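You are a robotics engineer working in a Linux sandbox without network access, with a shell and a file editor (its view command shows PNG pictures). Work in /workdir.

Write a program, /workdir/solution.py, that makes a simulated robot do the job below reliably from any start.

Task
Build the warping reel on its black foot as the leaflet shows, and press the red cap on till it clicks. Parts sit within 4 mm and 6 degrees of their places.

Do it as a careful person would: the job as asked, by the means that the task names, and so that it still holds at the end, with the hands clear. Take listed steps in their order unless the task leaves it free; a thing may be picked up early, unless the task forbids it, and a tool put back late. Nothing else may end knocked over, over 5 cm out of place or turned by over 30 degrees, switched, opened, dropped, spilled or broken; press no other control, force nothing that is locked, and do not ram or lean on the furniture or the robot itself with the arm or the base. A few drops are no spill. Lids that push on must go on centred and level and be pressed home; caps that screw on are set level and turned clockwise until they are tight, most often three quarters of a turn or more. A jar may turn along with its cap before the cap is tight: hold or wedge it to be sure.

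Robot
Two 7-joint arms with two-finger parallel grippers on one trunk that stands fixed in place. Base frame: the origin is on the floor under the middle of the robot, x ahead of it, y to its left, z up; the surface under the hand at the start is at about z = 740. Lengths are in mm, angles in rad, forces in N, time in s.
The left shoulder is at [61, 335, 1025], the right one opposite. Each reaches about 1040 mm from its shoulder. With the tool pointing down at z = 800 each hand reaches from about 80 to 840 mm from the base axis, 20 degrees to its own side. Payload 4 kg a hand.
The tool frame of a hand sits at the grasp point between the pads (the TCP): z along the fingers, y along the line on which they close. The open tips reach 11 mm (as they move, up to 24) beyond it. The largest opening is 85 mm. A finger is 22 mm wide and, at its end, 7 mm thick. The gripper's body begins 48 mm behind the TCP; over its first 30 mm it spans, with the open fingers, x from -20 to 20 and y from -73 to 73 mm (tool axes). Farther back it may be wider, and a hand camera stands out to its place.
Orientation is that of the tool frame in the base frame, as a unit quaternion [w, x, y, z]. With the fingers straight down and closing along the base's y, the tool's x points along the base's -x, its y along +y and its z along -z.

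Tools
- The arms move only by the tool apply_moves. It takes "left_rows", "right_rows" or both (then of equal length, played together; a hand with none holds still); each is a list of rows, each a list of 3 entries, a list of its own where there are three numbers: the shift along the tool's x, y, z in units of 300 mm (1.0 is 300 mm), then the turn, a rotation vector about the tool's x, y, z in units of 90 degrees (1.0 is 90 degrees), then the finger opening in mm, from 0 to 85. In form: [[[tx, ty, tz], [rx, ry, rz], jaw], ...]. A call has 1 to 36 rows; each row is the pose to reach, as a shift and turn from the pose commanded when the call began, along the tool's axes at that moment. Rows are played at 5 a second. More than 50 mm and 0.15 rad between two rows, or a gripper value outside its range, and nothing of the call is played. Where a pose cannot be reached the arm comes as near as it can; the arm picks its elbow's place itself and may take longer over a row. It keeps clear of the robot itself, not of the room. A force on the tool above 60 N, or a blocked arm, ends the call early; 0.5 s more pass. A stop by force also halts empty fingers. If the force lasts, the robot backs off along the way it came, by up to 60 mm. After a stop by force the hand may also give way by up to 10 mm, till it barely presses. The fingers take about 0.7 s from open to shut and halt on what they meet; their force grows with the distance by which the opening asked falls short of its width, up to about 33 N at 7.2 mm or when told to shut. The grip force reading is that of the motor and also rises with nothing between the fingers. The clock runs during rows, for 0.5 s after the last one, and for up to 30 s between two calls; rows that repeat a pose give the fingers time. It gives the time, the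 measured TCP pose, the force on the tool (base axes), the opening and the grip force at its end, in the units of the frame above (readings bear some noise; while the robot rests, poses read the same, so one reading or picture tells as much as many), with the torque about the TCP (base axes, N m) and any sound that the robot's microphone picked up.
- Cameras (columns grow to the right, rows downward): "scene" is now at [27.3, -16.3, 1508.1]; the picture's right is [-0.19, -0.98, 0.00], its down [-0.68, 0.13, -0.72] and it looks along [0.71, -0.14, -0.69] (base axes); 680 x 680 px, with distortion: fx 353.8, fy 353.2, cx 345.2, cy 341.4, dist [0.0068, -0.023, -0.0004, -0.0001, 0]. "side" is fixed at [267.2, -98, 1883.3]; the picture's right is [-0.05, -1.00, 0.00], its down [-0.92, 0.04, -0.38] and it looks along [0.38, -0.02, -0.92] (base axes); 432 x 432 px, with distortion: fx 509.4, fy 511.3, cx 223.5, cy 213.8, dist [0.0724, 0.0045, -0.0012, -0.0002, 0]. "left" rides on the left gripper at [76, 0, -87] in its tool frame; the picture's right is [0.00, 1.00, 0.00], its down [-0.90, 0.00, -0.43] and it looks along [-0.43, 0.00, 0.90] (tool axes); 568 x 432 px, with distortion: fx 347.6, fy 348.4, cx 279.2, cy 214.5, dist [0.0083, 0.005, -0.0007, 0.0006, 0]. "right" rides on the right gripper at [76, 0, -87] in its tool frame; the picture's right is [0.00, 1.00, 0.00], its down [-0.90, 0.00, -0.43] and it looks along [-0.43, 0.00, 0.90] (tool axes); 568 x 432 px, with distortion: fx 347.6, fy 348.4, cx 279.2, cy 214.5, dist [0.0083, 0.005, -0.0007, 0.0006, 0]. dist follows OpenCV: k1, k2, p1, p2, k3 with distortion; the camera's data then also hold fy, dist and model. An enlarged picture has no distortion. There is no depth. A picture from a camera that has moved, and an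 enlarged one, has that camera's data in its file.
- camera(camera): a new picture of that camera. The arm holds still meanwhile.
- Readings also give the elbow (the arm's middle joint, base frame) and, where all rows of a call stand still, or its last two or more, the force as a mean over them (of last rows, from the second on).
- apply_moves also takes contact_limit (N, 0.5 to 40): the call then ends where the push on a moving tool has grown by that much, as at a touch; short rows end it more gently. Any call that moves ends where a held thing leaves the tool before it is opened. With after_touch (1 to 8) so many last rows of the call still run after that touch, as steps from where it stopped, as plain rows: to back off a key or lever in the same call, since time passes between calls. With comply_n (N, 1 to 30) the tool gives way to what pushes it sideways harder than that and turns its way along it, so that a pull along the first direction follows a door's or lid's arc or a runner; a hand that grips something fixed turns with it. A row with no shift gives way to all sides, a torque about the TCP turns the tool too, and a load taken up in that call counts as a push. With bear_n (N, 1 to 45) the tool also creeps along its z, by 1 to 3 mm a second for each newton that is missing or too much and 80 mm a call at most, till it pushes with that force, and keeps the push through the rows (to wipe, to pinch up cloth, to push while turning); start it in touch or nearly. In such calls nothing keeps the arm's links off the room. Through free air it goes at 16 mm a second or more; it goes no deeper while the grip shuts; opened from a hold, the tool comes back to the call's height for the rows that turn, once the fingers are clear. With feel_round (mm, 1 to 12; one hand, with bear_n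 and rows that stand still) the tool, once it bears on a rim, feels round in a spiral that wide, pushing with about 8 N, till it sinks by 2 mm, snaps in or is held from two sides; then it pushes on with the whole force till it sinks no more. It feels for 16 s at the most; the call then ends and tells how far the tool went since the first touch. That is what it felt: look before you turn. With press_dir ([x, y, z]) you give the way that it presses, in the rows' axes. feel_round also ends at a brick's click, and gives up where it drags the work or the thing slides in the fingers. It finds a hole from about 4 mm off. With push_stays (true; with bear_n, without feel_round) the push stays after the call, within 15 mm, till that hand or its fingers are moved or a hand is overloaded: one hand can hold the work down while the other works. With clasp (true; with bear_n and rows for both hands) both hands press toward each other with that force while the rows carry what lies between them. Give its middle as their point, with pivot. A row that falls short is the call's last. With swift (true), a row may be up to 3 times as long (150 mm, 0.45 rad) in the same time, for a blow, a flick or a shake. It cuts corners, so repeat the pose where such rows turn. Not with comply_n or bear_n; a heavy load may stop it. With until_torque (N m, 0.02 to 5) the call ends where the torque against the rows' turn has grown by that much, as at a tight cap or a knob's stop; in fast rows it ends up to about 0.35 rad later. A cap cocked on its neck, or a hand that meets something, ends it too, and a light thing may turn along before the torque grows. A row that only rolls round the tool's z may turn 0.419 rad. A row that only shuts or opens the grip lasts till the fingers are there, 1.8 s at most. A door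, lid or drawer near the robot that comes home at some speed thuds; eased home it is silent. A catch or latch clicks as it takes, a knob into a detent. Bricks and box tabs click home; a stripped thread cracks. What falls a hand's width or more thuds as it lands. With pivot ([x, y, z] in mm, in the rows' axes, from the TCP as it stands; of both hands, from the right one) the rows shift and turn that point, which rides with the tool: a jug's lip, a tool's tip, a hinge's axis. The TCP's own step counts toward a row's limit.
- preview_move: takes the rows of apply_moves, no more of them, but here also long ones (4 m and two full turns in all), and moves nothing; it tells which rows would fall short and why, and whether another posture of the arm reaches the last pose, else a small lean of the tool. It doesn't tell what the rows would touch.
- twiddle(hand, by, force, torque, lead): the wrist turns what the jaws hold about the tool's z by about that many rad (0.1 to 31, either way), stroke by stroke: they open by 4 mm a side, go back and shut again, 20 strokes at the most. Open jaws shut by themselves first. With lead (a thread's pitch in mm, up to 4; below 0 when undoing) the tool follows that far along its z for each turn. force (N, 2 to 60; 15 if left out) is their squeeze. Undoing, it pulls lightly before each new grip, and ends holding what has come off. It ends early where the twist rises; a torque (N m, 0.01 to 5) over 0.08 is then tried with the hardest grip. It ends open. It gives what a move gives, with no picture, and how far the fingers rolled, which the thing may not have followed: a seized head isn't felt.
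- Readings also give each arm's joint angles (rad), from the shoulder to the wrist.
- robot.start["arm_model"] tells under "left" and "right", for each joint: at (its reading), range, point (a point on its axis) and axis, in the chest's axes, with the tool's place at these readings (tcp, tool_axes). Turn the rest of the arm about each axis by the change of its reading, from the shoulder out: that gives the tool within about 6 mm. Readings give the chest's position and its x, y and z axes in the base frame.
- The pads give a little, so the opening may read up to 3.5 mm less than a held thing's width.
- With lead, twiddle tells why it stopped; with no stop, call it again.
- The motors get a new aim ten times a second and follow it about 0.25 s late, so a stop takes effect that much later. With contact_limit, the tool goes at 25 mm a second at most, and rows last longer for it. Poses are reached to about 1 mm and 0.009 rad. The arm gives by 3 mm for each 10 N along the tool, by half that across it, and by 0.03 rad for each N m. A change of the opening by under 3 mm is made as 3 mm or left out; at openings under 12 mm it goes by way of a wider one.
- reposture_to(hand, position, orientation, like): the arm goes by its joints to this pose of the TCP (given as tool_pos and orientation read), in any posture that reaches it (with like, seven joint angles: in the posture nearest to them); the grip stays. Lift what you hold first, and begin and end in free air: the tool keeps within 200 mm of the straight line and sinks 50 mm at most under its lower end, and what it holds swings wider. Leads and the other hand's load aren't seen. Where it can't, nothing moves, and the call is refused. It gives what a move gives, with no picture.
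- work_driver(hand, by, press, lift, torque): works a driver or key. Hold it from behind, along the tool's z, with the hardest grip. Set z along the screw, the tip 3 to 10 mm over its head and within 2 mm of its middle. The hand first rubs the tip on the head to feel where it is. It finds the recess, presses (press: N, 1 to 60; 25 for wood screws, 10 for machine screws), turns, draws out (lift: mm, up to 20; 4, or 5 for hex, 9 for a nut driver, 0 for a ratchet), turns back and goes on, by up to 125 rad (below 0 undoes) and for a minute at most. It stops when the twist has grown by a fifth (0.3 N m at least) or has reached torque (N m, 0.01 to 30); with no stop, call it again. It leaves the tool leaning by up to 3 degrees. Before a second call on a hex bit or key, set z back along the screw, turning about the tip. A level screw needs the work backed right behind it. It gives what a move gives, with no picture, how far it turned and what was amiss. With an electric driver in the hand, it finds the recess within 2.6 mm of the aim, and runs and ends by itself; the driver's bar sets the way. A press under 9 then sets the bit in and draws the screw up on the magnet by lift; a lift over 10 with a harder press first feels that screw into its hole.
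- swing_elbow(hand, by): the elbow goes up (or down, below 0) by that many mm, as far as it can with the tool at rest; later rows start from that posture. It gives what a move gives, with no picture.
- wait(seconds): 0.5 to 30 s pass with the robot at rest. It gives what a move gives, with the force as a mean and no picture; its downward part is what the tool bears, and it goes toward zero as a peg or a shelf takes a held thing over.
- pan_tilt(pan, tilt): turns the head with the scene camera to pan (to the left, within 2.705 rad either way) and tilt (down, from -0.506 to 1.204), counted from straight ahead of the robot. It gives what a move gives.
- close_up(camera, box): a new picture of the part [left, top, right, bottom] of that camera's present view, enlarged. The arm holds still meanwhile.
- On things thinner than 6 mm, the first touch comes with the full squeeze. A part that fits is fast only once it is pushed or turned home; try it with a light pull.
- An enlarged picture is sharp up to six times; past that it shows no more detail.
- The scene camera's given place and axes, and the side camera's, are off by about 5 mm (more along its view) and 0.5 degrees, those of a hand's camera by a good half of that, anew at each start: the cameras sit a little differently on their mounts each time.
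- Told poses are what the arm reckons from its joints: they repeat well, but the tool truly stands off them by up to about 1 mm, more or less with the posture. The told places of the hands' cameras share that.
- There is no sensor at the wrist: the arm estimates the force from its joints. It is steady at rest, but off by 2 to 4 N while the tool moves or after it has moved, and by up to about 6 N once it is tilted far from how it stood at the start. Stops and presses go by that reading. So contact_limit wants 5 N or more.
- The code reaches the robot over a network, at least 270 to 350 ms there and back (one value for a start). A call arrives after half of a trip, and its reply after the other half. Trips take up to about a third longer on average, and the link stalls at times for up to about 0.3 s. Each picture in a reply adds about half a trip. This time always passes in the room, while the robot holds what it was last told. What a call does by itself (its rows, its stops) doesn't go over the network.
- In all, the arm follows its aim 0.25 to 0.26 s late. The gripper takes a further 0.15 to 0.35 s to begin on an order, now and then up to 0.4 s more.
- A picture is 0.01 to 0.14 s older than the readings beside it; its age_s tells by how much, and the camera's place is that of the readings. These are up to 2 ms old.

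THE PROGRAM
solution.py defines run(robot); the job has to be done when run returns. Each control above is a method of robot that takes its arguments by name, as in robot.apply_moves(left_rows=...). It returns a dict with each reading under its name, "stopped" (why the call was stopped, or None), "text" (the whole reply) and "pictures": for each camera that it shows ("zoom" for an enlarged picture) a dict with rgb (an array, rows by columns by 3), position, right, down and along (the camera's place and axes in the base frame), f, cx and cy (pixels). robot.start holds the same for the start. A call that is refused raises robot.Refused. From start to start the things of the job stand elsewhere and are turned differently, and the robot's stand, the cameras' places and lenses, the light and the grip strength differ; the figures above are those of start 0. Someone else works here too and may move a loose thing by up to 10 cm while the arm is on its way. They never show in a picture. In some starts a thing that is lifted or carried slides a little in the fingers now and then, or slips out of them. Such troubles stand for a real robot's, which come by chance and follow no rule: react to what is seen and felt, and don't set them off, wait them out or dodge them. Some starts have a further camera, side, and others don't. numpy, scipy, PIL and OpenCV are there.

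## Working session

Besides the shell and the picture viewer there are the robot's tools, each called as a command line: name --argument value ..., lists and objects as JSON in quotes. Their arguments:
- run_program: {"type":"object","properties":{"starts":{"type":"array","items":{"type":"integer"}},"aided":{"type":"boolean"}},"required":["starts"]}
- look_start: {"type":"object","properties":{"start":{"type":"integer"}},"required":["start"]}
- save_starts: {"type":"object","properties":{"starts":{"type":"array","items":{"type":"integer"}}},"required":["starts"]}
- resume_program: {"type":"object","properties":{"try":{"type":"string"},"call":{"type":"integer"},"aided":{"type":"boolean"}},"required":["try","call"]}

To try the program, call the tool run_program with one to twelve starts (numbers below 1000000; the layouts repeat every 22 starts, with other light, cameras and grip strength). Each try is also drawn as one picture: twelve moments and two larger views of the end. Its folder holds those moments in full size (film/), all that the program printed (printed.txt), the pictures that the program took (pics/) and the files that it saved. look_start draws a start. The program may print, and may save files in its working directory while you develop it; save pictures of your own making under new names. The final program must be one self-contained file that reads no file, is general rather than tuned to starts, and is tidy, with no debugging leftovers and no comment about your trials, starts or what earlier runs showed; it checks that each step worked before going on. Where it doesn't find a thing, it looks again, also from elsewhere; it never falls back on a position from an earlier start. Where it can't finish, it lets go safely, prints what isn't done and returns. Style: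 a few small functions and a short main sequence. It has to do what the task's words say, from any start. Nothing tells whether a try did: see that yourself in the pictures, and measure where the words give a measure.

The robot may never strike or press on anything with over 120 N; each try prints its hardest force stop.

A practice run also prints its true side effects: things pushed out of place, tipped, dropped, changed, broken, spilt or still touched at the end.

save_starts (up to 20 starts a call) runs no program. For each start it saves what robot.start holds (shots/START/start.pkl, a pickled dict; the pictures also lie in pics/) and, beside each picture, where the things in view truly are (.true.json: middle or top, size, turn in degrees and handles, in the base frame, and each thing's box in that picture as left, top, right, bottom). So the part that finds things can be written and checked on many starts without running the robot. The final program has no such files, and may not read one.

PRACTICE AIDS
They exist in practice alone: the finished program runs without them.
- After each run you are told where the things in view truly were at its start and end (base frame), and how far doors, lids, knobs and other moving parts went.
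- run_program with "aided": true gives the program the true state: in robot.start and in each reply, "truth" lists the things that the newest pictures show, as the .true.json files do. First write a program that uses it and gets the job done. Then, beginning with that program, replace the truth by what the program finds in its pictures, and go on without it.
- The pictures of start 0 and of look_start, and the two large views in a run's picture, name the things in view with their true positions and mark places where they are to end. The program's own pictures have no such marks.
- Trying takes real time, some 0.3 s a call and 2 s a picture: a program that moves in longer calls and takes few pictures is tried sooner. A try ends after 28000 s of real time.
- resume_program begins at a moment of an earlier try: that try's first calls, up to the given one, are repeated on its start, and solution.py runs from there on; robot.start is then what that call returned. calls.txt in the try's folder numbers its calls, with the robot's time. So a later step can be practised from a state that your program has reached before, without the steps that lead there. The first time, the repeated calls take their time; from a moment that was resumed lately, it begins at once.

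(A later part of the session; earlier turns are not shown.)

View /tmp/m.png

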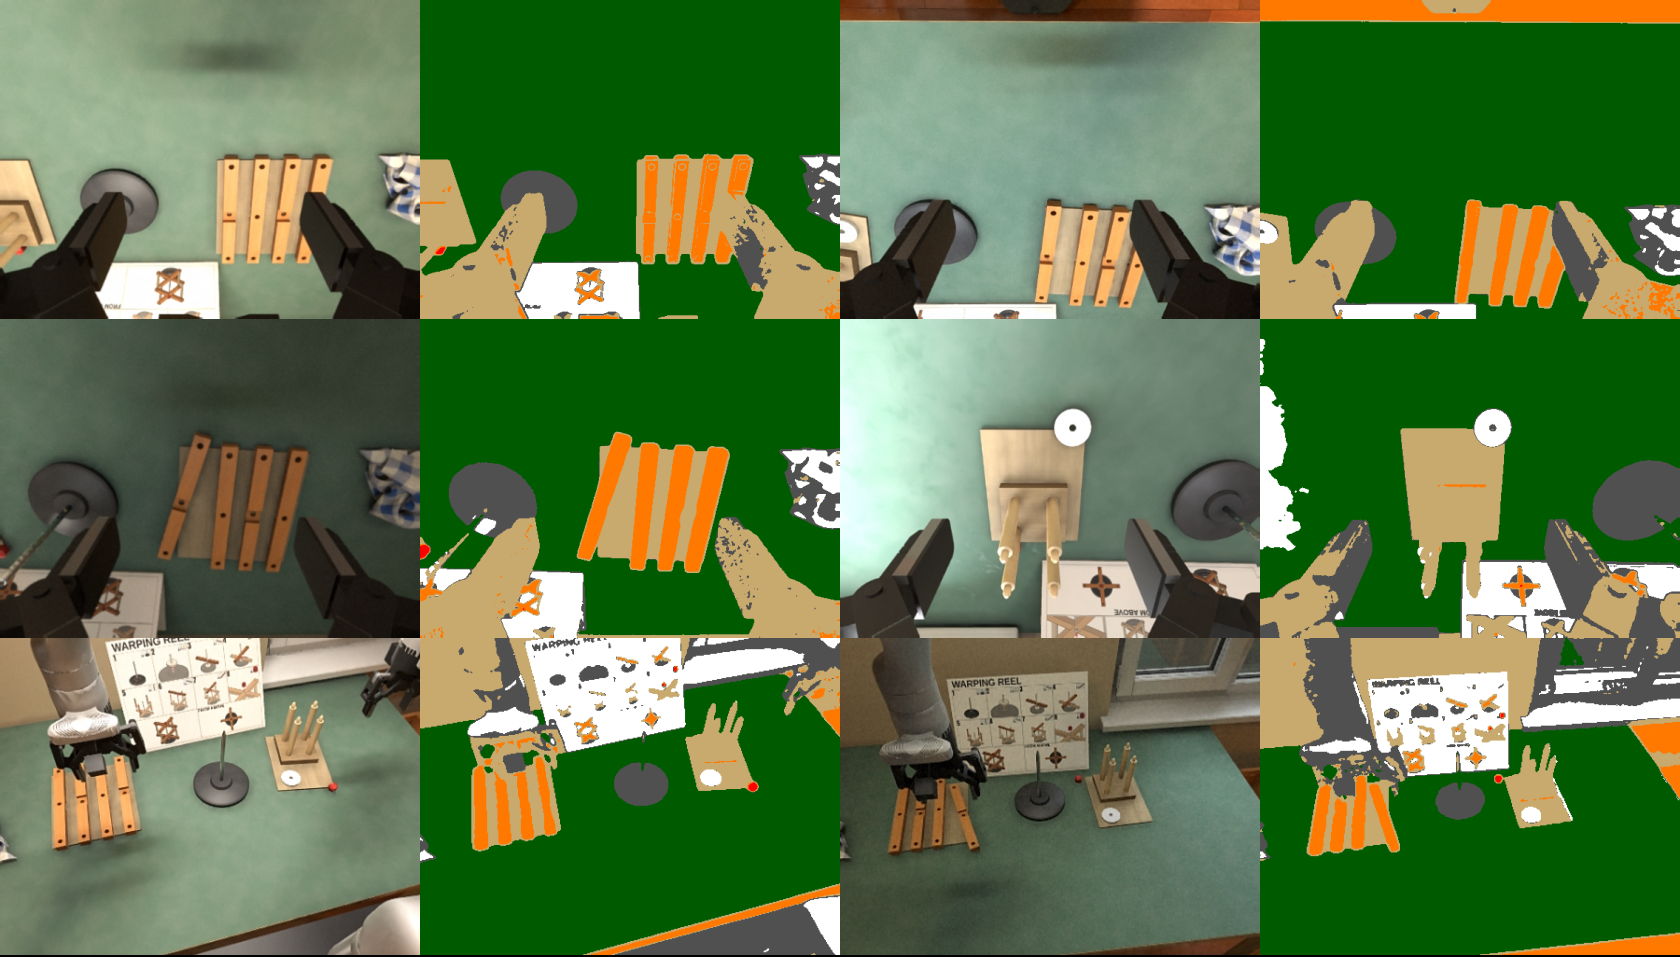

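```bash
cd /workdir/dev && wc -l p*.py footer.py && cat p1_geom.py p2_vision.py
```

```text
   290 p1_geom.py
   256 p2_vision.py
   286 p3_find.py
   315 p4_hand.py
   125 p5_grip.py
   297 p6_bench.py
   333 p7_job.py
     8 pic.py
   153 footer.py
  2063 total
"""Builds the warping reel: ring, lower cross, four staves, upper cross, cap.

Every part is found by its colour and measured by fitting its edges to pictures of a hand camera.
Just before it goes on, the held part and its seat are measured in the same picture.
Lengths are in mm, angles in degrees; a pose is a 4 x 4 matrix in the base frame.
"""
from contextlib import suppress
from functools import cached_property, lru_cache, partial
from itertools import accumulate, chain, islice, product

import cv2
import numpy as np
from numpy.linalg import inv, norm
from scipy.optimize import least_squares
from scipy.spatial import ConvexHull, KDTree
from scipy.spatial.transform import Rotation

TABLE_Z = 740.0
UP = np.array([0.0, 0.0, 1.0])


# ---------------------------------------------------------------- poses

def frame(at=(0, 0, 0), axes=np.eye(3)):
    pose = np.eye(4)
    pose[:3, :3], pose[:3, 3] = axes, at
    return pose


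def shift(x=0.0, y=0.0, z=0.0):
    return frame((x, y, z))


def turn(x=0.0, y=0.0, z=0.0, about=(0, 0, 0)):
    """The turn by a rotation vector about a point."""
    axes = Rotation.from_rotvec([x, y, z], degrees=True).as_matrix()
    return frame(about - axes @ about, axes)


def turn_of(pose):
    return Rotation.from_matrix(pose[:3, :3]).as_rotvec(degrees=True)


def carry(pose, points):
    return np.asarray(points, float) @ pose[:3, :3].T + pose[:3, 3]


def unit(vectors):
    return vectors / np.maximum(norm(vectors, axis=-1, keepdims=True), 1e-9)


def bearing(vector):
    return np.degrees(np.arctan2(vector[1], vector[0]))


def angle_between(a, b):
    return np.degrees(np.arccos(np.clip(unit(a) @ unit(b), -1, 1)))


def wrapped(angle, period=360.0):
    return (angle + period / 2) % period - period / 2


def between(start, end, share):
    """The pose that lies this share of the straight way from one pose to another."""
    axes = start[:3, :3] @ turn(*(share * turn_of(inv(start) @ end)))[:3, :3]
    return frame(start[:3, 3] + share * (end[:3, 3] - start[:3, 3]), axes)


def span(start, end):
    """How far apart two poses are, with each degree of turn counted as 3 mm."""
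    way = inv(start) @ end
    return norm(way[:3, 3]) + 3 * norm(turn_of(way))


def heading_of(tool):
    """The side of the tool that the camera is on."""
    return bearing(tool[:3, 1]) + 90


def aside(tool, swing, way, rise=0.0):
    """The tool's pose, raised and shifted on the level at an angle to its heading."""
    return frame(carry(turn(z=heading_of(tool) + swing), (way, 0, rise))) @ tool


def pointing(heading, tilt):
    """Tool axes with the fingers tilted from straight down toward a heading, and the camera on top."""
    return turn(z=heading) @ turn(y=-tilt) @ turn(x=180)


# ---------------------------------------------------------------- shapes

def line(start, end, spacing):
    """Points along a line, each followed by its direction."""
    start, end = np.asarray(start, float), np.asarray(end, float)
    count = max(int(round(norm(end - start) / spacing)), 1)
    points = start + np.outer((np.arange(count) + 0.5) / count, end - start)
    return np.hstack([points, np.tile(unit(end - start), (count, 1))])


def circle(radius, z, x=0.0, count=None):
    """Points round a level circle, each followed by its direction."""
    count = count or int(np.clip(8 * radius, 24, 96))
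    angle = np.arange(count) * 2 * np.pi / count
    cos, sin, zero = np.cos(angle), np.sin(angle), np.zeros(count)
    return np.c_[x + radius * cos, radius * sin, zero + z, -sin, cos, zero]


def box(xs, ys, zs):
    return np.array(list(product(xs, ys, zs)), float)


def ball(centre, radius):
    return centre + radius * np.vstack([np.eye(3), -np.eye(3)])


def prism_edges(outline, half_width, spacing):
    """The edges of an outline in x and z that is drawn out along y."""
    edges = [line((x, -half_width, z), (x, half_width, z), spacing / 1.5) for x, z in outline]
    for (x0, z0), (x1, z1), y in zip(outline * 2, (outline[1:] + outline[:1]) * 2,
                                     np.repeat([-half_width, half_width], len(outline))):
        edges.append(line((x0, y, z0), (x1, y, z1), spacing))
    return np.vstack(edges)


class Shape:
    """A solid made of convex pieces, each given by its corners, with the edges that show in a picture."""

    def __init__(self, pieces, edges=np.empty((0, 6)), name="", colour=""):
        self.pieces, self.sharp_edges, self.name, self.colour = pieces, edges, name, colour
        self.hulls = [ConvexHull(piece) for piece in pieces]
        self.planes = [np.unique(hull.equations.round(4), axis=0) for hull in self.hulls]
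        self.corners = np.vstack(pieces)

    @cached_property
    def skin(self):
        """Points on the surface, close enough together to test for collisions."""
        points = [self.corners]
        for hull in self.hulls:
            ends = {tuple(sorted((face[k], face[k - 1]))) for face in hull.simplices for k in range(3)}
            points += [line(hull.points[a], hull.points[b], 8)[:, :3] for a, b in ends]
        points = np.vstack(points)
        cells = np.unique(np.floor(points / 5), axis=0, return_index=True)[1]
        return np.vstack([self.corners, points[cells]])

    def edges(self, eye):
        return self.sharp_edges

    def gap(self, points):
        """How far each point is outside the solid, or somewhat less."""
        return np.min([(points @ planes[:, :3].T + planes[:, 3]).max(1) for planes in self.planes], axis=0)

    def hides(self, points, eye, swell):
        """Which points lie behind the solid, swollen by a margin, as seen from the eye."""
        hidden = np.zeros(len(points), bool)
        for planes in self.planes:
            outside = points @ planes[:, :3].T + planes[:, 3] - swell
            slope = (eye - points) @ planes[:, :3].T
            crossing = -outside / np.where(np.abs(slope) < 1e-9, 1e-9, slope)
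            enter = np.where(slope < 0, crossing, 0).max(1)
            leave = np.where(slope >= 0, crossing, 0.85).min(1)
            hidden |= np.maximum(enter, 0) < np.minimum(leave, 0.85)
        return hidden


class Turned(Shape):
    """A solid of revolution about z, given as convex sections, each a list of (radius, z)."""

    def __init__(self, sections, bores=(), name="", colour=""):
        self.sections = sections
        pieces = [np.vstack([circle(r, z, count=20)[:, :3] for r, z in section]) for section in sections]
        rims = sorted({rim for section in sections for rim in section} | set(bores))
        super().__init__(pieces, np.vstack([circle(r, z) for r, z in rims]), name, colour)

    def edges(self, eye):
        """The rims, and the outlines of the walls as seen from the eye."""
        edges = [self.sharp_edges]
        for section in self.sections:
            for (r0, z0), (r1, z1) in zip(section, section[1:]):
                cos = (r0 + (r1 - r0) * (eye[2] - z0) / (z1 - z0)) / max(norm(eye[:2]), 1e-6)
                for side in (-1, 1) if abs(cos) < 1 else ():
                    angle = np.arctan2(eye[1], eye[0]) + side * np.arccos(cos)
                    x, y = np.cos(angle), np.sin(angle)
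                    spacing = 2.5 if z1 - z0 > 30 else 1.0
                    edges.append(line((r0 * x, r0 * y, z0), (r1 * x, r1 * y, z1), spacing))
        return np.vstack(edges)


class Thing:
    """A shape at a pose; `sure` tells that the pose was measured from close by, and `score` how well it showed."""

    def __init__(self, shape, pose):
        self.shape, self.pose, self.sure, self.score = shape, pose, False, 1.0

    @property
    def at(self):
        return self.pose[:3, 3]

    def gap(self, points):
        """The least distance of these points from the thing, up to 30 mm."""
        local = carry(inv(self.pose), points)
        corners = self.shape.corners
        near = local[((local > corners.min(0) - 30) & (local < corners.max(0) + 30)).all(1)]
        return min(self.shape.gap(near).min(), 30.0) if len(near) else 30.0

    def clearance(self, others):
        skin = carry(self.pose, self.shape.skin)
        gaps = [other.gap(skin) for other in others]
        gaps += [self.gap(carry(other.pose, other.shape.skin)) for other, gap in zip(others, gaps) if gap < 30]
        return min(gaps, default=30.0)

    def corners(self):
        return carry(self.pose, self.shape.corners)

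    def lowest(self):
        return self.corners()[:, 2].min()

    def surroundings(self, margin):
        return np.vstack([self.corners() + step for step in ball(0, margin)])

    def hides(self, points, eye, swell):
        back = inv(self.pose)
        return self.shape.hides(carry(back, points), carry(back, eye), swell)


# ---------------------------------------------------------------- the parts of the kit and the hand

HOLE_X, NOTCH_X = 116.0, 13.7
BOSS_TOP, AXLE_TOP = 26.0, 202.0
LOWER_CROSS, UPPER_CROSS, CAP_LEVEL = BOSS_TOP + 17, BOSS_TOP + 155, AXLE_TOP - 1

FOOT = Turned([[(76, 0), (78, 13), (31, 19)], [(31, 19), (27, BOSS_TOP)],
               [(5, BOSS_TOP), (5, 190.5), (4, 191.5)], [(3, 191.5), (3, 200), (2, AXLE_TOP)]],
              name="foot", colour="grey")
FOOT_RIM = circle(78, 13)[:, :3]
RING = Turned([[(26.9, -4), (26.9, 4)]], [(5.3, -4), (5.3, 4)], "bearing ring", "white")
STAVE = Turned([[(2.5, -76), (5, -71), (5, -60)], [(9, -60), (9, 60)], [(5, 60), (5, 71), (2.5, 76)]],
               name="stave", colour="tan")
CAP = Turned([[(11, -9), (11, 4.6), (6.8, 9)]], [(3.3, -9)], "cap", "red")
ARM = Shape([box((-130, -NOTCH_X), (-13, 13), (-9, 9)), box((NOTCH_X, 130), (-13, 13), (-9, 9)),
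             box((-20, 20), (-13, 13), (-9, 0))],
            np.vstack([prism_edges([(-130, -9), (130, -9), (130, 9), (NOTCH_X, 9), (NOTCH_X, 0), (-NOTCH_X, 0),
                                    (-NOTCH_X, 9), (-130, 9)], 13, 3)]
                      + [circle(5.6, z, x) for x, top in ((-HOLE_X, 9), (0, 0), (HOLE_X, 9)) for z in (-9, top)]),
            "cross arm", "orange")
ARM_MIDDLE = Shape(ARM.pieces, ARM.sharp_edges[np.abs(ARM.sharp_edges[:, 0]) < 15])
ARM_END = Shape([box((-40, 14), (-13, 13), (-9, 9))],
                ARM.sharp_edges[ARM.sharp_edges[:, 0] > HOLE_X - 25] - (HOLE_X, 0, 0, 0, 0, 0))
DETAILS = {ARM: ARM_MIDDLE, STAVE: Turned(STAVE.sections[::2])}
AXLE_TIP = Turned([[(5, 188), *FOOT.sections[2][1:]], FOOT.sections[3]])
RACK = Shape([box((-105, 105), (-80, 80), (0, 6)), box((-15, 93), (-55, 55), (6, 24))],
             np.vstack([prism_edges([(-105, 0), (105, 0), (105, 6), (-105, 6)], 80, 5),
                        prism_edges([(-15, 6), (93, 6), (93, 24), (-15, 24)], 55, 5)]), "rack", "tan")
RACK_HOLES = [(x, y, 84.0) for x in (10, 68) for y in (-30, 30)]
LEAFLET = Shape([np.vstack([box((0, 193), (-210, 210), (0,)), box((94, 99), (-210, 210), (265,))])],
                prism_edges([(0, 0), (96, 265)], 210, 8))

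CAMERA_MOUNT = shift(76, 0, -87) @ turn(y=-25.5) @ turn(z=90)
UPPER_ARM, FOREARM, WRIST_BEHIND = 420.8, 314.3, 309.5


def tip_reach(opening):
    """How far the finger tips, which move on an arc, reach beyond the TCP."""
    return 23.0 + 57.15 * (np.sqrt(1 - (opening / 114.3 - 0.103) ** 2) - 0.995)


@lru_cache
def finger_tips(opening):
    tip, half = tip_reach(opening), opening / 2
    return Shape([box((-11, 11), (half, half + 7.5), (tip - 38, tip)) * (1, side, 1) for side in (-1, 1)])


@lru_cache
def hand_body(opening):
    """The hand without its finger tips: links, body, cameras and wrist."""
    tip, half = tip_reach(opening), opening / 2
    link = np.vstack([box((-14, 14), (half + 1, half + 10), (tip - 35,)),
                      box((-14, 14), (half + 1, half + 32), (tip - 48, tip - 57)),
                      box((-20, 20), (5, 62 + opening / 9), (-64, -92))])
    barrel = [np.vstack([circle(r, z, count=10)[:, :3] for z in zs])
              for r, zs in ((42, (-90, -150)), (46, (-150, -260)), (62, (-260, -365)))]
    return Shape([link, link * (1, -1, 1), box((-20, 20), (-25, 25), (-90, -48)), *barrel,
                  carry(CAMERA_MOUNT, box((-20, 20), (-14, 14), (-27, 0))), box((30, 78), (-8, 8), (-130, -100)),
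                  box((30, 86), (-48, 48), (-170, -135)), box((-55, -30), (-18, 18), (-120, -76))])


def hand_at(pose, opening):
    return [Thing(finger_tips(round(opening)), pose), Thing(hand_body(round(opening)), pose)]


# ---------------------------------------------------------------- pictures

HUES = {"green": (-0.17, 0.19), "grey": (0.03, 0.03), "tan": (0.19, 0.33), "orange": (0.45, 0.58),
        "red": (0.80, 0.12)}


class View:
    """A picture without distortion, with its camera's pose and the hand that shows in it."""

    def __init__(self, picture, correction=np.eye(4), hand=()):
        self.f, self.centre, self.hand = picture["f"], np.array([picture["cx"], picture["cy"]]) - 0.5, list(hand)
        self.rgb = np.ascontiguousarray(picture["rgb"]).astype(np.float32)
        if "dist" in picture:
            lens = np.array([[self.f, 0, self.centre[0]], [0, picture["fy"], self.centre[1]], [0, 0, 1]])
            ideal = lens.copy()
            ideal[1, 1] = self.f
            maps = cv2.initUndistortRectifyMap(lens, np.array(picture["dist"]), None, ideal,
                                               self.rgb.shape[1::-1], cv2.CV_32FC1)
            self.rgb = cv2.remap(self.rgb, *maps, cv2.INTER_LINEAR, borderMode=cv2.BORDER_REPLICATE)
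        axes = Rotation.from_matrix(np.c_[picture["right"], picture["down"], picture["along"]]).as_matrix()
        self.pose = frame(picture["position"], axes) @ correction
        self.eye, self.slopes = self.pose[:3, 3], {}
        self.table = np.ones(self.rgb.shape[:2], np.float32)

    def keep_to(self, corners):
        """Marks the pixels that show the table, given its corners."""
        grid = np.dstack(np.meshgrid(*(np.arange(size) for size in self.table.shape[::-1])))
        places, planes = self.on_level(grid[::4, ::4], TABLE_Z)[..., :2], ConvexHull(corners[:, :2]).equations
        inside = (places @ planes[:, :2].T + planes[:, 2]).max(2) < 0
        self.table = cv2.resize(inside.astype(np.float32), self.table.shape[::-1], interpolation=cv2.INTER_NEAREST)
        return self

    def pixels(self, points):
        local = (points - self.eye) @ self.pose[:3, :3]
        return self.f * local[..., :2] / np.maximum(local[..., 2:], 1e-3) + self.centre

    def rays(self, pixels):
        flat = (np.asarray(pixels, float) - self.centre) / self.f
        return unit(np.concatenate([flat, np.ones_like(flat[..., :1])], -1) @ self.pose[:3, :3].T)

    def on_level(self, pixels, z):
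        rays = self.rays(pixels)
        return self.eye + rays * (z - self.eye[2]) / np.minimum(rays[..., 2:], -1e-3)

    def shows(self, points, things=()):
        """Which points are in the picture, and hidden neither by these things nor by the hand."""
        pixels = self.pixels(points)
        shown = ((pixels > 4) & (pixels < np.array(self.rgb.shape[1::-1]) - 5)).all(1)
        for thing, swell in [(thing, -0.15) for thing in things] + [(thing, 0.8) for thing in self.hand]:
            shown[shown] = ~thing.hides(points[shown], self.eye, swell)
        return shown

    @staticmethod
    def sample(image, pixels):
        grid = pixels.astype(np.float32).reshape(len(pixels), -1, 2)
        return cv2.remap(image, grid, None, cv2.INTER_LINEAR).reshape(pixels.shape[:-1] + image.shape[2:])

    def contrast(self, pixels, normals, blur):
        """How sharply the colour changes along each normal, for the brightness there."""
        if blur not in self.slopes:
            soft = cv2.GaussianBlur(self.rgb, (0, 0), blur)
            dx, dy = (cv2.Sobel(soft, -1, *order, scale=blur / 8) for order in ((1, 0), (0, 1)))
            light = cv2.GaussianBlur(soft.mean(2), (0, 0), 3 * blur)[..., None] + 40
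            self.slopes[blur] = np.dstack([(dx * dx).sum(2), (dx * dy).sum(2), (dy * dy).sum(2)]) / light ** 2
        xx, xy, yy = np.moveaxis(self.sample(self.slopes[blur], pixels), -1, 0)
        x, y = normals[..., 0], normals[..., 1]
        across = np.sqrt(np.maximum(xx * x * x + 2 * xy * x * y + yy * y * y, 0))
        along = np.sqrt(np.maximum(xx * y * y - 2 * xy * x * y + yy * x * x, 0))
        return np.maximum(across - along, 0)

    @cached_property
    def colours(self):
        """A mask for each colour of the kit, with the table's green as the measure of the light."""
        logs = np.log(cv2.GaussianBlur(self.rgb, (0, 0), 1.0) + 4)
        hue, light = -np.diff(logs, axis=2), logs.mean(2)
        nearest = np.argmin([norm(hue - value, axis=2) for value in HUES.values()], axis=0)
        table = (nearest == 0) & (light > 3.8)
        table_light = np.log(110)
        if table.mean() > 0.03:
            hue, table_light = hue - 0.6 * (np.median(hue[table], 0) - HUES["green"]), np.median(light[table])
            nearest = np.argmin([norm(hue - value, axis=2) for value in HUES.values()], axis=0)
        masks = {name: nearest == k for k, name in enumerate(HUES)}
        wood = masks["wood"] = masks["tan"] | masks["orange"]
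        reddish = (hue[..., 0] > 0.285) | ((logs[..., 0] > np.log(252)) & (hue[..., 1] > 0.285))
        masks["tan"], masks["orange"] = wood & ~reddish, wood & reddish
        masks["white"] = (norm(hue - (0.03, 0.04), axis=2) < 0.16) & (light > min(table_light + 0.35, 5.3))
        masks["grey"] &= ~masks["white"]
        return {name: mask.astype(np.float32) for name, mask in masks.items()}


# ---------------------------------------------------------------- fitting shapes to pictures

def visible_edges(things, view, others):
    """The points and directions of the things' edges that this view should show."""
    edges = []
    for thing in things:
        own = thing.shape.edges(carry(inv(thing.pose), view.eye))
        edges.append(np.hstack([carry(thing.pose, own[:, :3]), own[:, 3:] @ thing.pose[:3, :3].T]))
    edges = np.vstack(edges)
    edges = edges[view.shows(edges[:, :3], [*things, *others])]
    return edges[:, :3], edges[:, 3:]


def project_edges(view, points, directions):
    pixels = view.pixels(points)
    along = unit(view.pixels(points + 0.2 * directions) - pixels)
    return pixels, along[..., ::-1] * (1, -1)


def edge_scores(things, views, others, moves, blur=1.0):
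    """For each move of the things, the share of their edges that the views bear out."""
    moves, total, count = np.array(moves), 0.0, 0
    for view in views:
        points, directions = visible_edges(things, view, others)
        if len(points):
            thin = slice(None, None, 1 + len(points) * len(moves) // 300000)
            axes = moves[:, :3, :3].transpose(0, 2, 1)
            pixels, normals = project_edges(view, points[thin] @ axes + moves[:, None, :3, 3], directions[thin] @ axes)
            contrast = view.contrast(pixels, normals, blur)
            total += (contrast / (contrast + 0.02)).mean(1) * len(points)
            count += len(points)
    return np.zeros(len(moves)) + total / max(count, 40)


def edge_score(things, views, others=()):
    return edge_scores(things, views, others, [np.eye(4)])[0]


def likeness(things, views, others=()):
    """Like the edge score, with as much weight on an arm's middle or a stave's pegs as on all of it."""
    details = [Thing(DETAILS[thing.shape], thing.pose) for thing in things if thing.shape in DETAILS]
    score = edge_score(things, views, others)
    return (score + edge_score(details, views, [*things, *others])) / 2 if details else score


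def move_all(things, move):
    for thing in things:
        thing.pose = move @ thing.pose


def blur_for(step, point, views):
    """The blur, in pixels, with which a search in steps of this length misses no edge near a point."""
    scale = max(view.f / norm(point - view.eye) for view in views)
    return float(2 ** np.round(np.log2(max(step * scale * 0.6, 1))))


def search(things, views, others, reach, spin=0):
    """Shifts the things on the level by up to `reach`, and turns them, to where their edges show best."""
    step = max(reach / 10, min(1.5 * norm(things[0].at - view.eye) / view.f for view in views))
    offsets = np.arange(-round(reach / step), round(reach / step) + 1) * step
    turns = {angle: turn(z=angle, about=things[0].at) for angle in np.arange(-spin, spin + 0.1, 1 if reach else 0.5)}
    steps = np.array(list(product(offsets, offsets, turns)))
    moves = [shift(x, y) @ turns[angle] for x, y, angle in steps]
    scores = edge_scores(things, views, others, moves, blur_for(step, things[0].at, views))
    move_all(things, moves[np.argmax(scores - 0.0004 * norm(steps, axis=1))])


def sway(stave, views, others):
    """Leans a standing stave about its lower peg to where its edges show best."""
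    leans = sorted(product(np.arange(-14, 14.1, 0.7), repeat=2), key=norm)[:1200]
    moves = [turn(*lean, about=stave.at - 63 * UP) for lean in leans]
    scores = edge_scores([stave], views, others, moves, blur_for(1.7, stave.at, views))
    move_all([stave], moves[np.argmax(scores)])


def slide(thing, views, others, reach):
    """Shifts a long thing along its length to where its edges show best."""
    along = thing.pose[:3, np.argmax(thing.shape.corners.max(0))]
    moves = [frame(along * way) for way in sorted(range(-reach, reach + 1), key=abs)]
    move_all([thing], moves[np.argmax(edge_scores([thing], views, others, moves))])


def edge_offsets(view, pixels, normals, window):
    """The way along each normal to the nearest clear edge, and how clear it is."""
    steps = np.arange(-2 * window - 1, 2 * window + 1.1, 0.5)
    contrast = view.contrast(pixels[:, None] + steps[:, None] * normals[:, None], normals[:, None], 1.0)
    before, middle, after = contrast[:, :-4], contrast[:, 2:-2], contrast[:, 4:]
    peak = (middle >= contrast[:, 1:-3]) & (middle > contrast[:, 3:-1])
    clear = peak * middle ** 2 / (middle ** 2 + 0.02 ** 2)
    rows, best = np.arange(len(pixels)), np.argmax(clear * np.exp(-0.5 * (steps[2:-2] / window) ** 2), axis=1)
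    before, middle, after = before[rows, best], middle[rows, best], after[rows, best]
    fine = np.clip(0.5 * (after - before) / np.maximum(2 * middle - before - after, 1e-6), -0.5, 0.5)
    return steps[2:-2][best] + fine, clear[rows, best]


def uncontested(pixels, normals, offsets):
    """Which edge points have found an edge that no other edge of the shape lies clearly nearer to."""
    found = pixels + offsets[:, None] * normals
    near = KDTree(pixels).query(found, 6)[1]
    rivals = np.abs(((found[:, None] - pixels[near]) * normals[near]).sum(2))
    alike = np.abs((normals[near] * normals[:, None]).sum(2)) > 0.9
    return ~(alike & (rivals < np.abs(offsets)[:, None] - 1)).any(1)


def fit(things, views, others, slack, axes=np.eye(3)):
    """Moves the things as one till their edges lie on those in the views; gives the share borne out.

    `slack` tells how far their pose may be off: along the three axes, and about them.
    """
    both, moved = np.kron(np.eye(2), axes), np.zeros(6)
    stiffness = both @ np.diag(np.maximum(slack, 1e-3) ** -2) @ both.T
    for window in (5, 4, 3, 2, 1.5, 1.5):
        pivot, rows, offsets, weights = things[0].at.copy(), [], [], []
        for view in views:
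            points, directions = visible_edges(things, view, others)
            if len(points) < 6:
                continue
            pixels, normals = project_edges(view, points, directions)
            offset, clear = edge_offsets(view, pixels, normals, window)
            slope = np.stack([((view.pixels(points + 0.1 * axis) - pixels) * normals).sum(1) * 10
                              for axis in np.eye(3)], axis=1)
            rows.append(np.hstack([slope, np.radians(np.cross(points - pivot, slope))]))
            offsets.append(offset)
            weights.append(clear * uncontested(pixels, normals, offset) * min(1.0, 100 / len(points)))
        if not rows:
            return 0.0
        rows, offsets, weights, step = np.vstack(rows), np.hstack(offsets), np.hstack(weights), np.zeros(6)
        for spread in (window, window * 0.7, window * 0.5, window * 0.5):
            weighted = rows.T * weights / (1 + ((offsets - rows @ step) / spread) ** 2) ** 2
            step = np.linalg.solve(weighted @ rows + stiffness, weighted @ offsets - stiffness @ moved)
        move_all(things, shift(*step[:3]) @ turn(*step[3:], about=pivot))
        moved += step
    return edge_score(things, views, others)


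def refit(thing, views, others, reach, slack, least):
    """Looks for a thing close to its pose, and moves it there if the views bear it out well enough."""
    seen = Thing(thing.shape, thing.pose)
    search([seen], views, others, reach)
    fit([seen], views, others, slack)
    found = likeness([seen], views, others) > least
    if found:
        thing.pose = seen.pose
    return found


def best_of(guesses, views, others, slack, reach, judge=likeness, axes=np.eye(3)):
    """Fits each guess, and gives the one that the views bear out best, with its score."""
    for guess in guesses:
        search([guess], views, others, reach)
        fit([guess], views, others, slack, axes)
    scores = [judge([guess], views, others) for guess in guesses]
    return guesses[np.argmax(scores)], max(scores)


def colour_share(thing, views, others):
    """The share of the thing's place in the views that has its colour."""
    core = np.vstack([line(piece.mean(0), corner, 3)[:-1, :3] for piece in thing.shape.pieces for corner in piece])
    core, found, colour = carry(thing.pose, core), [], "wood" if thing.shape in (ARM, STAVE) else thing.shape.colour
    for view in views:
        shown = core[view.shows(core, others)]
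        if len(shown):
            found += list(view.sample(view.colours[colour], view.pixels(shown)))
    return np.mean(found) if len(found) > 10 else 0.0
```

```bash
cd /workdir/dev && cat p3_find.py
```

```text
# ---------------------------------------------------------------- finding things in pictures

LEAST_SCORE = {RING: 0.52, ARM: 0.63, STAVE: 0.52}


def flat_map(view, mask, z, centre, half, cell):
    """A mask laid out on a level plane round a centre (rows along x), and the place of each cell."""
    xs, ys = (np.arange(-h, h + 1, cell) + c for h, c in zip(half, centre))
    places = np.dstack([*np.meshgrid(xs, ys, indexing="ij"), np.full((len(xs), len(ys)), z)])
    return view.sample(mask, view.pixels(places)), places


def blobs(mask):
    """The mask's patches as arrays of (column, row), the largest first."""
    _, labels, stats, _ = cv2.connectedComponentsWithStats((mask > 0.5).astype(np.uint8))
    order = 1 + np.argsort(-stats[1:, cv2.CC_STAT_AREA])
    return [np.argwhere(labels == k)[:, ::-1] for k in order[:25] if stats[k, cv2.CC_STAT_AREA] > 12]


def unexplained(view, colour, known):
    """The table's pixels of a colour, but for those of known things of that colour and of the leaflet."""
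    mask = view.colours[colour] * view.table
    cover = np.zeros(mask.shape, np.uint8)
    for thing in known:
        for piece in thing.shape.pieces if thing.shape.colour in (colour, "") else ():
            outline = cv2.convexHull(np.clip(view.pixels(carry(thing.pose, piece)), -9000, 9000).astype(np.int32))
            cv2.fillConvexPoly(cover, outline, 1)
    return mask * (cv2.dilate(cover, np.ones((5, 5), np.uint8)) == 0)


def places_of(view, mask, z):
    """Where the mask's pixels lie on a level, as far as that is within the robot's range."""
    places = view.on_level(np.argwhere(mask > 0.5)[:, ::-1], z)
    return places[(np.abs(places[:, :2] - (650, 0)) < (420, 800)).all(1)]


def table_outline(view):
    """The corners of the green table top."""
    green, places = flat_map(view, view.colours["green"], TABLE_Z, (650, 0), (450, 900), 4)
    patches = blobs(cv2.erode(green, np.ones((3, 3), np.uint8)))
    cells = np.vstack([patch for patch in patches if len(patch) > len(patches[0]) / 20])
    corners = cv2.convexHull(places[cells[:, 1], cells[:, 0], :2].astype(np.float32))[:, 0]
    return np.c_[corners, np.full(len(corners), TABLE_Z)]


def dark_discs(view, centre, half):
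    """Places round a centre where the foot may stand: round, largely dark patches with green round them."""
    dark, places = flat_map(view, view.colours["grey"], TABLE_Z + 13, centre, np.add(half, 100), 3)
    green = flat_map(view, view.colours["green"], TABLE_Z + 13, centre, np.add(half, 100), 3)[0]
    radius = np.hypot(*np.mgrid[-34:35, -34:35]) * 3.0
    inside, around = (ring / ring.sum() for ring in (radius < 76, (radius > 82) & (radius < 96)))
    match = (cv2.filter2D(1 - green, -1, inside) ** 3 * cv2.filter2D(green, -1, around)
             * np.sqrt(np.abs(cv2.filter2D(dark, -1, inside))) * (np.abs(places[..., :2] - centre) < half).all(2))
    return [pose[:3, 3] - 13 * UP for pose in peaks(places.reshape(-1, 3), np.zeros(1), [match.ravel()], 50, 30, 0.2)]


def foot_places(view, foot):
    """Where the foot stood, and then the places nearby that it may have been moved to."""
    return [foot.at.copy(), *dark_discs(view, foot.at[:2], (130, 130))[:4]]


def find_foot(view):
    guesses = [Thing(FOOT, frame(place)) for place in dark_discs(view, (650, 0), (330, 550))]
    foot, score = best_of(guesses, [view], [], (5, 5, 0, 0, 0, 0), 12) if guesses else (None, 0)
    return foot if score > 0.42 else None


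def find_leaflet(view, foot):
    """The leaflet, from the long pale strip that its lower edge makes on the table behind the foot."""
    pale = np.maximum(view.colours["white"], unexplained(view, "grey", [foot])) * view.table
    strips = best_bars([view], [cv2.morphologyEx(pale, cv2.MORPH_CLOSE, np.ones((5, 5)))], [], TABLE_Z, 420, 30, 0.35)
    guesses = [Thing(LEAFLET, frame(strip[:3, 3]) @ turn(z=wrapped(bearing(strip[:3, 1]), 180)) @ shift(-15))
               for strip in strips]
    guesses = [guess for guess in guesses if carry(inv(guess.pose), foot.at)[0] < -60][:4]
    return best_of(guesses, [view], [foot], (5, 5, 0, 0, 0, 3), 20)[0] if guesses else None


def best_bars(views, masks, known, z, length, width, least):
    """Where bars of this size lie on a level, as far as the views' masks tell: their poses, the clearest first."""
    cell = max(2.0, length / 130, width / 40)
    covered = np.vstack([places_of(view, mask, z) for view, mask in zip(views, masks)])
    if len(covered) < 70:
        return []
    centre, half = (covered.min(0) + covered.max(0))[:2] / 2, np.ptp(covered, axis=0)[:2] / 2 + 60
    votes, voters = 0.004, 0.01
    for view, mask in zip(views, masks):
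        flat, places = flat_map(view, mask, z, centre, half, cell)
        seen = view.shows(places.reshape(-1, 3), known).reshape(flat.shape)
        votes, voters = votes + flat * seen, voters + seen
    level = (votes / voters).astype(np.float32)
    count = int((np.hypot(length, width) / 2 + 16) / cell)
    x, y = np.mgrid[-count:count + 1, -count:count + 1] * cell
    yaws, matches = np.arange(-90, 90, 2.5), []
    for yaw in np.radians(yaws):
        along, across = np.abs(x * np.cos(yaw) + y * np.sin(yaw)), np.abs(y * np.cos(yaw) - x * np.sin(yaw))
        bar = (along < length / 2) & (across < width / 2)
        rim = (along < length / 2 + 14) & (across < width / 2 + 12) & ~bar
        kernel = (bar / bar.sum() - 0.5 * rim / rim.sum()).astype(np.float32)
        matches.append(cv2.filter2D(level, -1, kernel, borderType=cv2.BORDER_CONSTANT))
    return peaks(places.reshape(-1, 3), yaws, np.reshape(matches, (len(yaws), -1)), length, width, least)


def peaks(places, yaws, matches, length, width, least):
    """The poses of the best matches, given for each yaw and place, that don't overlap one another."""
    yaw_at, match, poses = yaws[np.argmax(matches, 0)], np.max(matches, 0), []
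    while match.max() > least and len(poses) < 8:
        poses.append(frame(places[match.argmax()]) @ turn(z=yaw_at[match.argmax()]))
        match[(np.abs(carry(inv(poses[-1]), places))[:, :2] < (length * 0.6, width)).all(1)] = 0
    return poses


def fit_lying(shape, bar, attitudes, views, others):
    """An arm or stave along a bar that was seen on a level; either end may rest on something higher."""
    half, eye = shape.corners.max(), np.mean([view.eye for view in views], axis=0)
    slack = (4, 4, 4, 2, 2, 3) if len(views) > 1 else (4, 4, 0, 0, 0, 3)
    best, most = None, 0.0
    for rises in [(0, 0), (15, 0), (0, 15), (15, 15), (32, 0), (0, 32), (55, 0), (0, 55), (40, 40)]:
        ends = carry(bar, [(-half, 0, 0), (half, 0, 0)])
        ends += (eye - ends) * np.array(rises)[:, None] / (eye[2] - ends[:, 2:])
        along = unit(ends[1] - ends[0])
        level = frame(ends.mean(0)) @ turn(z=bearing(along)) @ turn(y=-np.degrees(np.arcsin(along[2])))
        guesses = [Thing(shape, level @ attitude) for attitude in attitudes]
        for guess in guesses:
            search([guess], views, others, 8, 3)
            slide(guess, views, others, 100)
        thing, score = best_of(guesses, views, others, slack, 2)
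        best, most = (thing, score) if score > most else (best, most)
        if most > 0.7 or len(views) == 1:
            break
    least = LEAST_SCORE[shape] - 0.1 * (len(views) == 1)
    return best if most > least and colour_share(best, views, others) > 0.5 else None


def spot_arms(views, known, earlier):
    """The arms, looked for along orange bars and where they were seen earlier."""
    masks = [unexplained(view, "orange", known) for view in views]
    bars = [bar @ shift(z=-6) for bar in best_bars(views, masks, known, TABLE_Z + 21, 260, 28, 0.45)]
    bars += [shift(*arm.at[:2], TABLE_Z + 15) @ turn(z=bearing(arm.pose[:3, 0])) for arm in earlier
             if all(Thing(ARM, bar).gap([arm.at]) > 4 for bar in bars)]
    attitudes, arms = [shift(z=2 * (roll % 180 > 0)) @ turn(x=roll) for roll in (0, 180, 90, 270)], []
    for k, bar in enumerate(bars):
        others = known + arms + [Thing(ARM, later @ shift(z=-2)) for later in bars[k + 1:]]
        arm = fit_lying(ARM, bar, attitudes, views, others)
        arms += [arm] if arm and all(other.gap([arm.at]) > 4 for other in arms) else []
    return arms


def spot_lying_staves(views, known, earlier):
    """Staves are as pale as the boards that they may lie on, so they are looked for by their outlines."""
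    view, staves = views[0], []
    wood = unexplained(view, "tan", [thing for thing in known if thing.shape is not RACK])
    places = places_of(view, cv2.morphologyEx(wood, cv2.MORPH_OPEN, np.ones((3, 3))), TABLE_Z + 12)
    places = np.unique(np.round(places / 4), axis=0) * 4
    if len(places) < 20:
        return []
    middle, yaws = view.on_level(np.array(wood.shape[::-1]) / 2, TABLE_Z + 12), np.arange(0, 180, 5)
    moves, blur = [frame(place - middle) for place in places], blur_for(3, middle, [view])
    matches = [edge_scores([Thing(STAVE, frame(middle) @ turn(z=yaw) @ turn(y=90))], [view], [], moves, blur)
               for yaw in yaws]
    bars = [shift(*stave.at[:2], TABLE_Z + 12) @ turn(z=bearing(stave.pose[:3, 2])) for stave in earlier
            if abs(stave.pose[2, 2]) < 0.7]
    for bar in bars + peaks(places, yaws, matches, 120, 14, 0.3):
        staves.append(fit_lying(STAVE, bar, [turn(y=90)], views, known))
    staves = [stave for stave in staves if stave and stave.clearance(known) > -4]
    staves.sort(key=lambda stave: -likeness([stave], views, known))
    return [stave for k, stave in enumerate(staves) if all(other.gap([stave.at]) > 4 for other in staves[:k])]


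def round_places(views, shape, known, area):
    """The places of patches of the shape's colour that are about as large as it is, in all the views."""
    def rays(view):
        for patch in blobs(unexplained(view, shape.colour, known)):
            distance = norm(view.on_level(patch.mean(0), TABLE_Z + 11) - view.eye)
            if 0.2 < len(patch) * (distance / view.f) ** 2 / area < 2.2:
                yield view.rays(patch.mean(0))

    places = []
    for bundle in product(*(list(islice(rays(view), 4)) for view in views)):
        across = [np.eye(3) - np.outer(ray, ray) for ray in bundle]
        level = 1e-4 * np.outer(UP, UP)
        place = np.linalg.solve(sum(across) + level, sum(plane @ view.eye for plane, view in zip(across, views))
                                + level @ UP * (TABLE_Z + 11))
        if -15 < place[2] - TABLE_Z < 220 and norm(across[0] @ (place - views[0].eye)) < 8:
            places.append(place)
    return places


def spot_ring(views, known, earlier):
    """The ring; in bright light its patch may merge with a board in one of the views."""
    slack = (4, 4, 5, 10, 10, 0) if len(views) > 1 else (4, 4, 0, 0, 0, 0)
    places = round_places(views, RING, known, 2300) + [ring.at for ring in earlier]
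    places += [place for view in views if len(views) > 1 for place in round_places([view], RING, known, 2300)]
    if not places:
        return []
    ring, score = best_of([Thing(RING, frame(place)) for place in places], views, known, slack, 14)
    if len(views) > 1:
        leans = [(0, 0)] + list(product((10, 25), range(0, 360, 90)))
        ring, score = best_of(leaning(RING, ring.at, leans), views, known, slack, 2)
    return [ring] if score > 0.45 and colour_share(ring, views, known) > 0.45 else []


def spot_cap(views, known, earlier):
    """The cap; it may lie any way up, so many attitudes are tried."""
    places = round_places(views, CAP, known, 420)
    if len(views) == 1 or not places + earlier:
        return [Thing(CAP, frame(place)) for place in places[:1]]
    leans = [(0, 0), (180, 0)] + [(tilt, heading) for tilt, step in ((25, 60), (50, 40), (88, 20), (150, 60))
                                  for heading in range(0, 360, step)]
    guesses = leaning(CAP, places[0] if places else earlier[0].at, leans)
    guesses.sort(key=lambda cap: -edge_scores([cap], views, known, [np.eye(4)], blur_for(1.5, cap.at, views))[0])
    cap, score = best_of(guesses[:10], views, known, (2, 2, 2, 20, 20, 20), 2)
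    return [cap] if score > 0.4 and colour_share(cap, views, known) > 0.5 else []


def leaning(shape, place, leans):
    return [Thing(shape, frame(place) @ turn(z=heading) @ turn(y=tilt)) for tilt, heading in leans]


def spot_on_seat(shape, seat, views, known):
    """The part that sits on this seat. An arm may instead rest higher on the axle, or have sunk to the lower cross."""
    def doubles(arm):
        return any(other.shape is ARM and abs(arm.at[2] - other.at[2]) < 12
                   and abs(arm.pose[:3, 0] @ other.pose[:3, 0]) > 0.5 for other in known)

    levels = {seat[2, 3], seat[2, 3] + 17, TABLE_Z + LOWER_CROSS + 18} if shape is ARM else [seat[2, 3]]
    guesses = [Thing(shape, shift(z=level - seat[2, 3]) @ seat) for level in levels]
    if shape is STAVE:
        guesses.append(Thing(shape, seat))
        sway(guesses[-1], views, known)
    for guess in guesses if shape is ARM else ():
        search([guess], views, known, 0, 90)
    part, score = best_of(guesses, views, known, (2, 2, 4, 2, 2, 3 * (shape is ARM)), 4,
                          lambda parts, *seen: 0 if shape is ARM and doubles(parts[0]) else likeness(parts, *seen))
    return [part] if score > LEAST_SCORE[shape] and colour_share(part, views, known) > 0.4 else []


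def is_covered(stave, things):
    return any(thing.shape is ARM and thing.gap([stave.at + 69 * UP]) < 0 for thing in things)


def hole_light(stave, view):
    """How light the hole in the arm over a stave is, next to the arm: dark if it is empty, pale if the peg is in."""
    top = flat_map(view, view.rgb, stave.at[2] + 77, stave.at[:2], (9, 9), 1)[0][..., 2]
    return cv2.dilate(top, cv2.getStructuringElement(cv2.MORPH_ELLIPSE, (9, 9))).min() / max(np.median(top), 1)


def is_upright(stave, views, others, least):
    """Whether a stave's peg shows in the arm over it, or else its outline does, and hardly any better if leaning."""
    if is_covered(stave, others):
        return min(hole_light(stave, view) for view in views) > 0.7
    upright, askew = (Thing(STAVE, frame(stave.at)) for _ in range(2))
    search([upright], views, others, 2)
    sway(askew, views, others)
    rival = fit([askew], views, others, (1, 1, 0.5, 2, 2, 0)) * (angle_between(askew.pose[:3, 2], UP) > 3)
    return fit([upright], views, others, (1, 1, 0.5, 0.5, 0.5, 0)) > max(least, rival - 0.08)


def rack_score(racks, views, others):
    """Like the edge score, with something added for staves that stand in the rack's holes."""
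    staves = [Thing(STAVE, racks[0].pose @ shift(*hole)) for hole in RACK_HOLES]
    return edge_score(racks, views, others) + edge_scores(staves, views, [*racks, *others], [np.eye(4)], 2.0)[0] / 3


def find_rack(view, known):
    """The stave rack: a pale wooden plate with a block on it."""
    wood = cv2.morphologyEx(unexplained(view, "tan", known), cv2.MORPH_OPEN, np.ones((3, 3)))
    plates = best_bars([view], [wood], known, TABLE_Z + 6, 210, 160, 0.45)[:3]
    guesses = [Thing(RACK, plate @ shift(z=-6) @ turn(z=yaw)) for plate in plates for yaw in (0, 90, 180, 270)]
    if not guesses:
        return None
    for guess in guesses:
        search([guess], [view], known, 20, 12)
    rack, score = best_of(guesses, [view], known, (4, 4, 0, 0, 0, 3), 4, rack_score)
    return rack if score > 0.55 else None


def staves_in(rack, views, known):
    """The staves that stand in the rack."""
    staves = [Thing(STAVE, rack.pose @ shift(*hole)) for hole in RACK_HOLES]
    for stave in sorted(staves, key=lambda stave: norm(stave.at - views[0].eye)):
        others = known + [other for other in staves if other is not stave]
        if not refit(stave, views, others, 0, (1, 1, 1, 1, 1, 0), 0.45) or colour_share(stave, views, others) < 0.6:
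            staves.remove(stave)
    return staves
```

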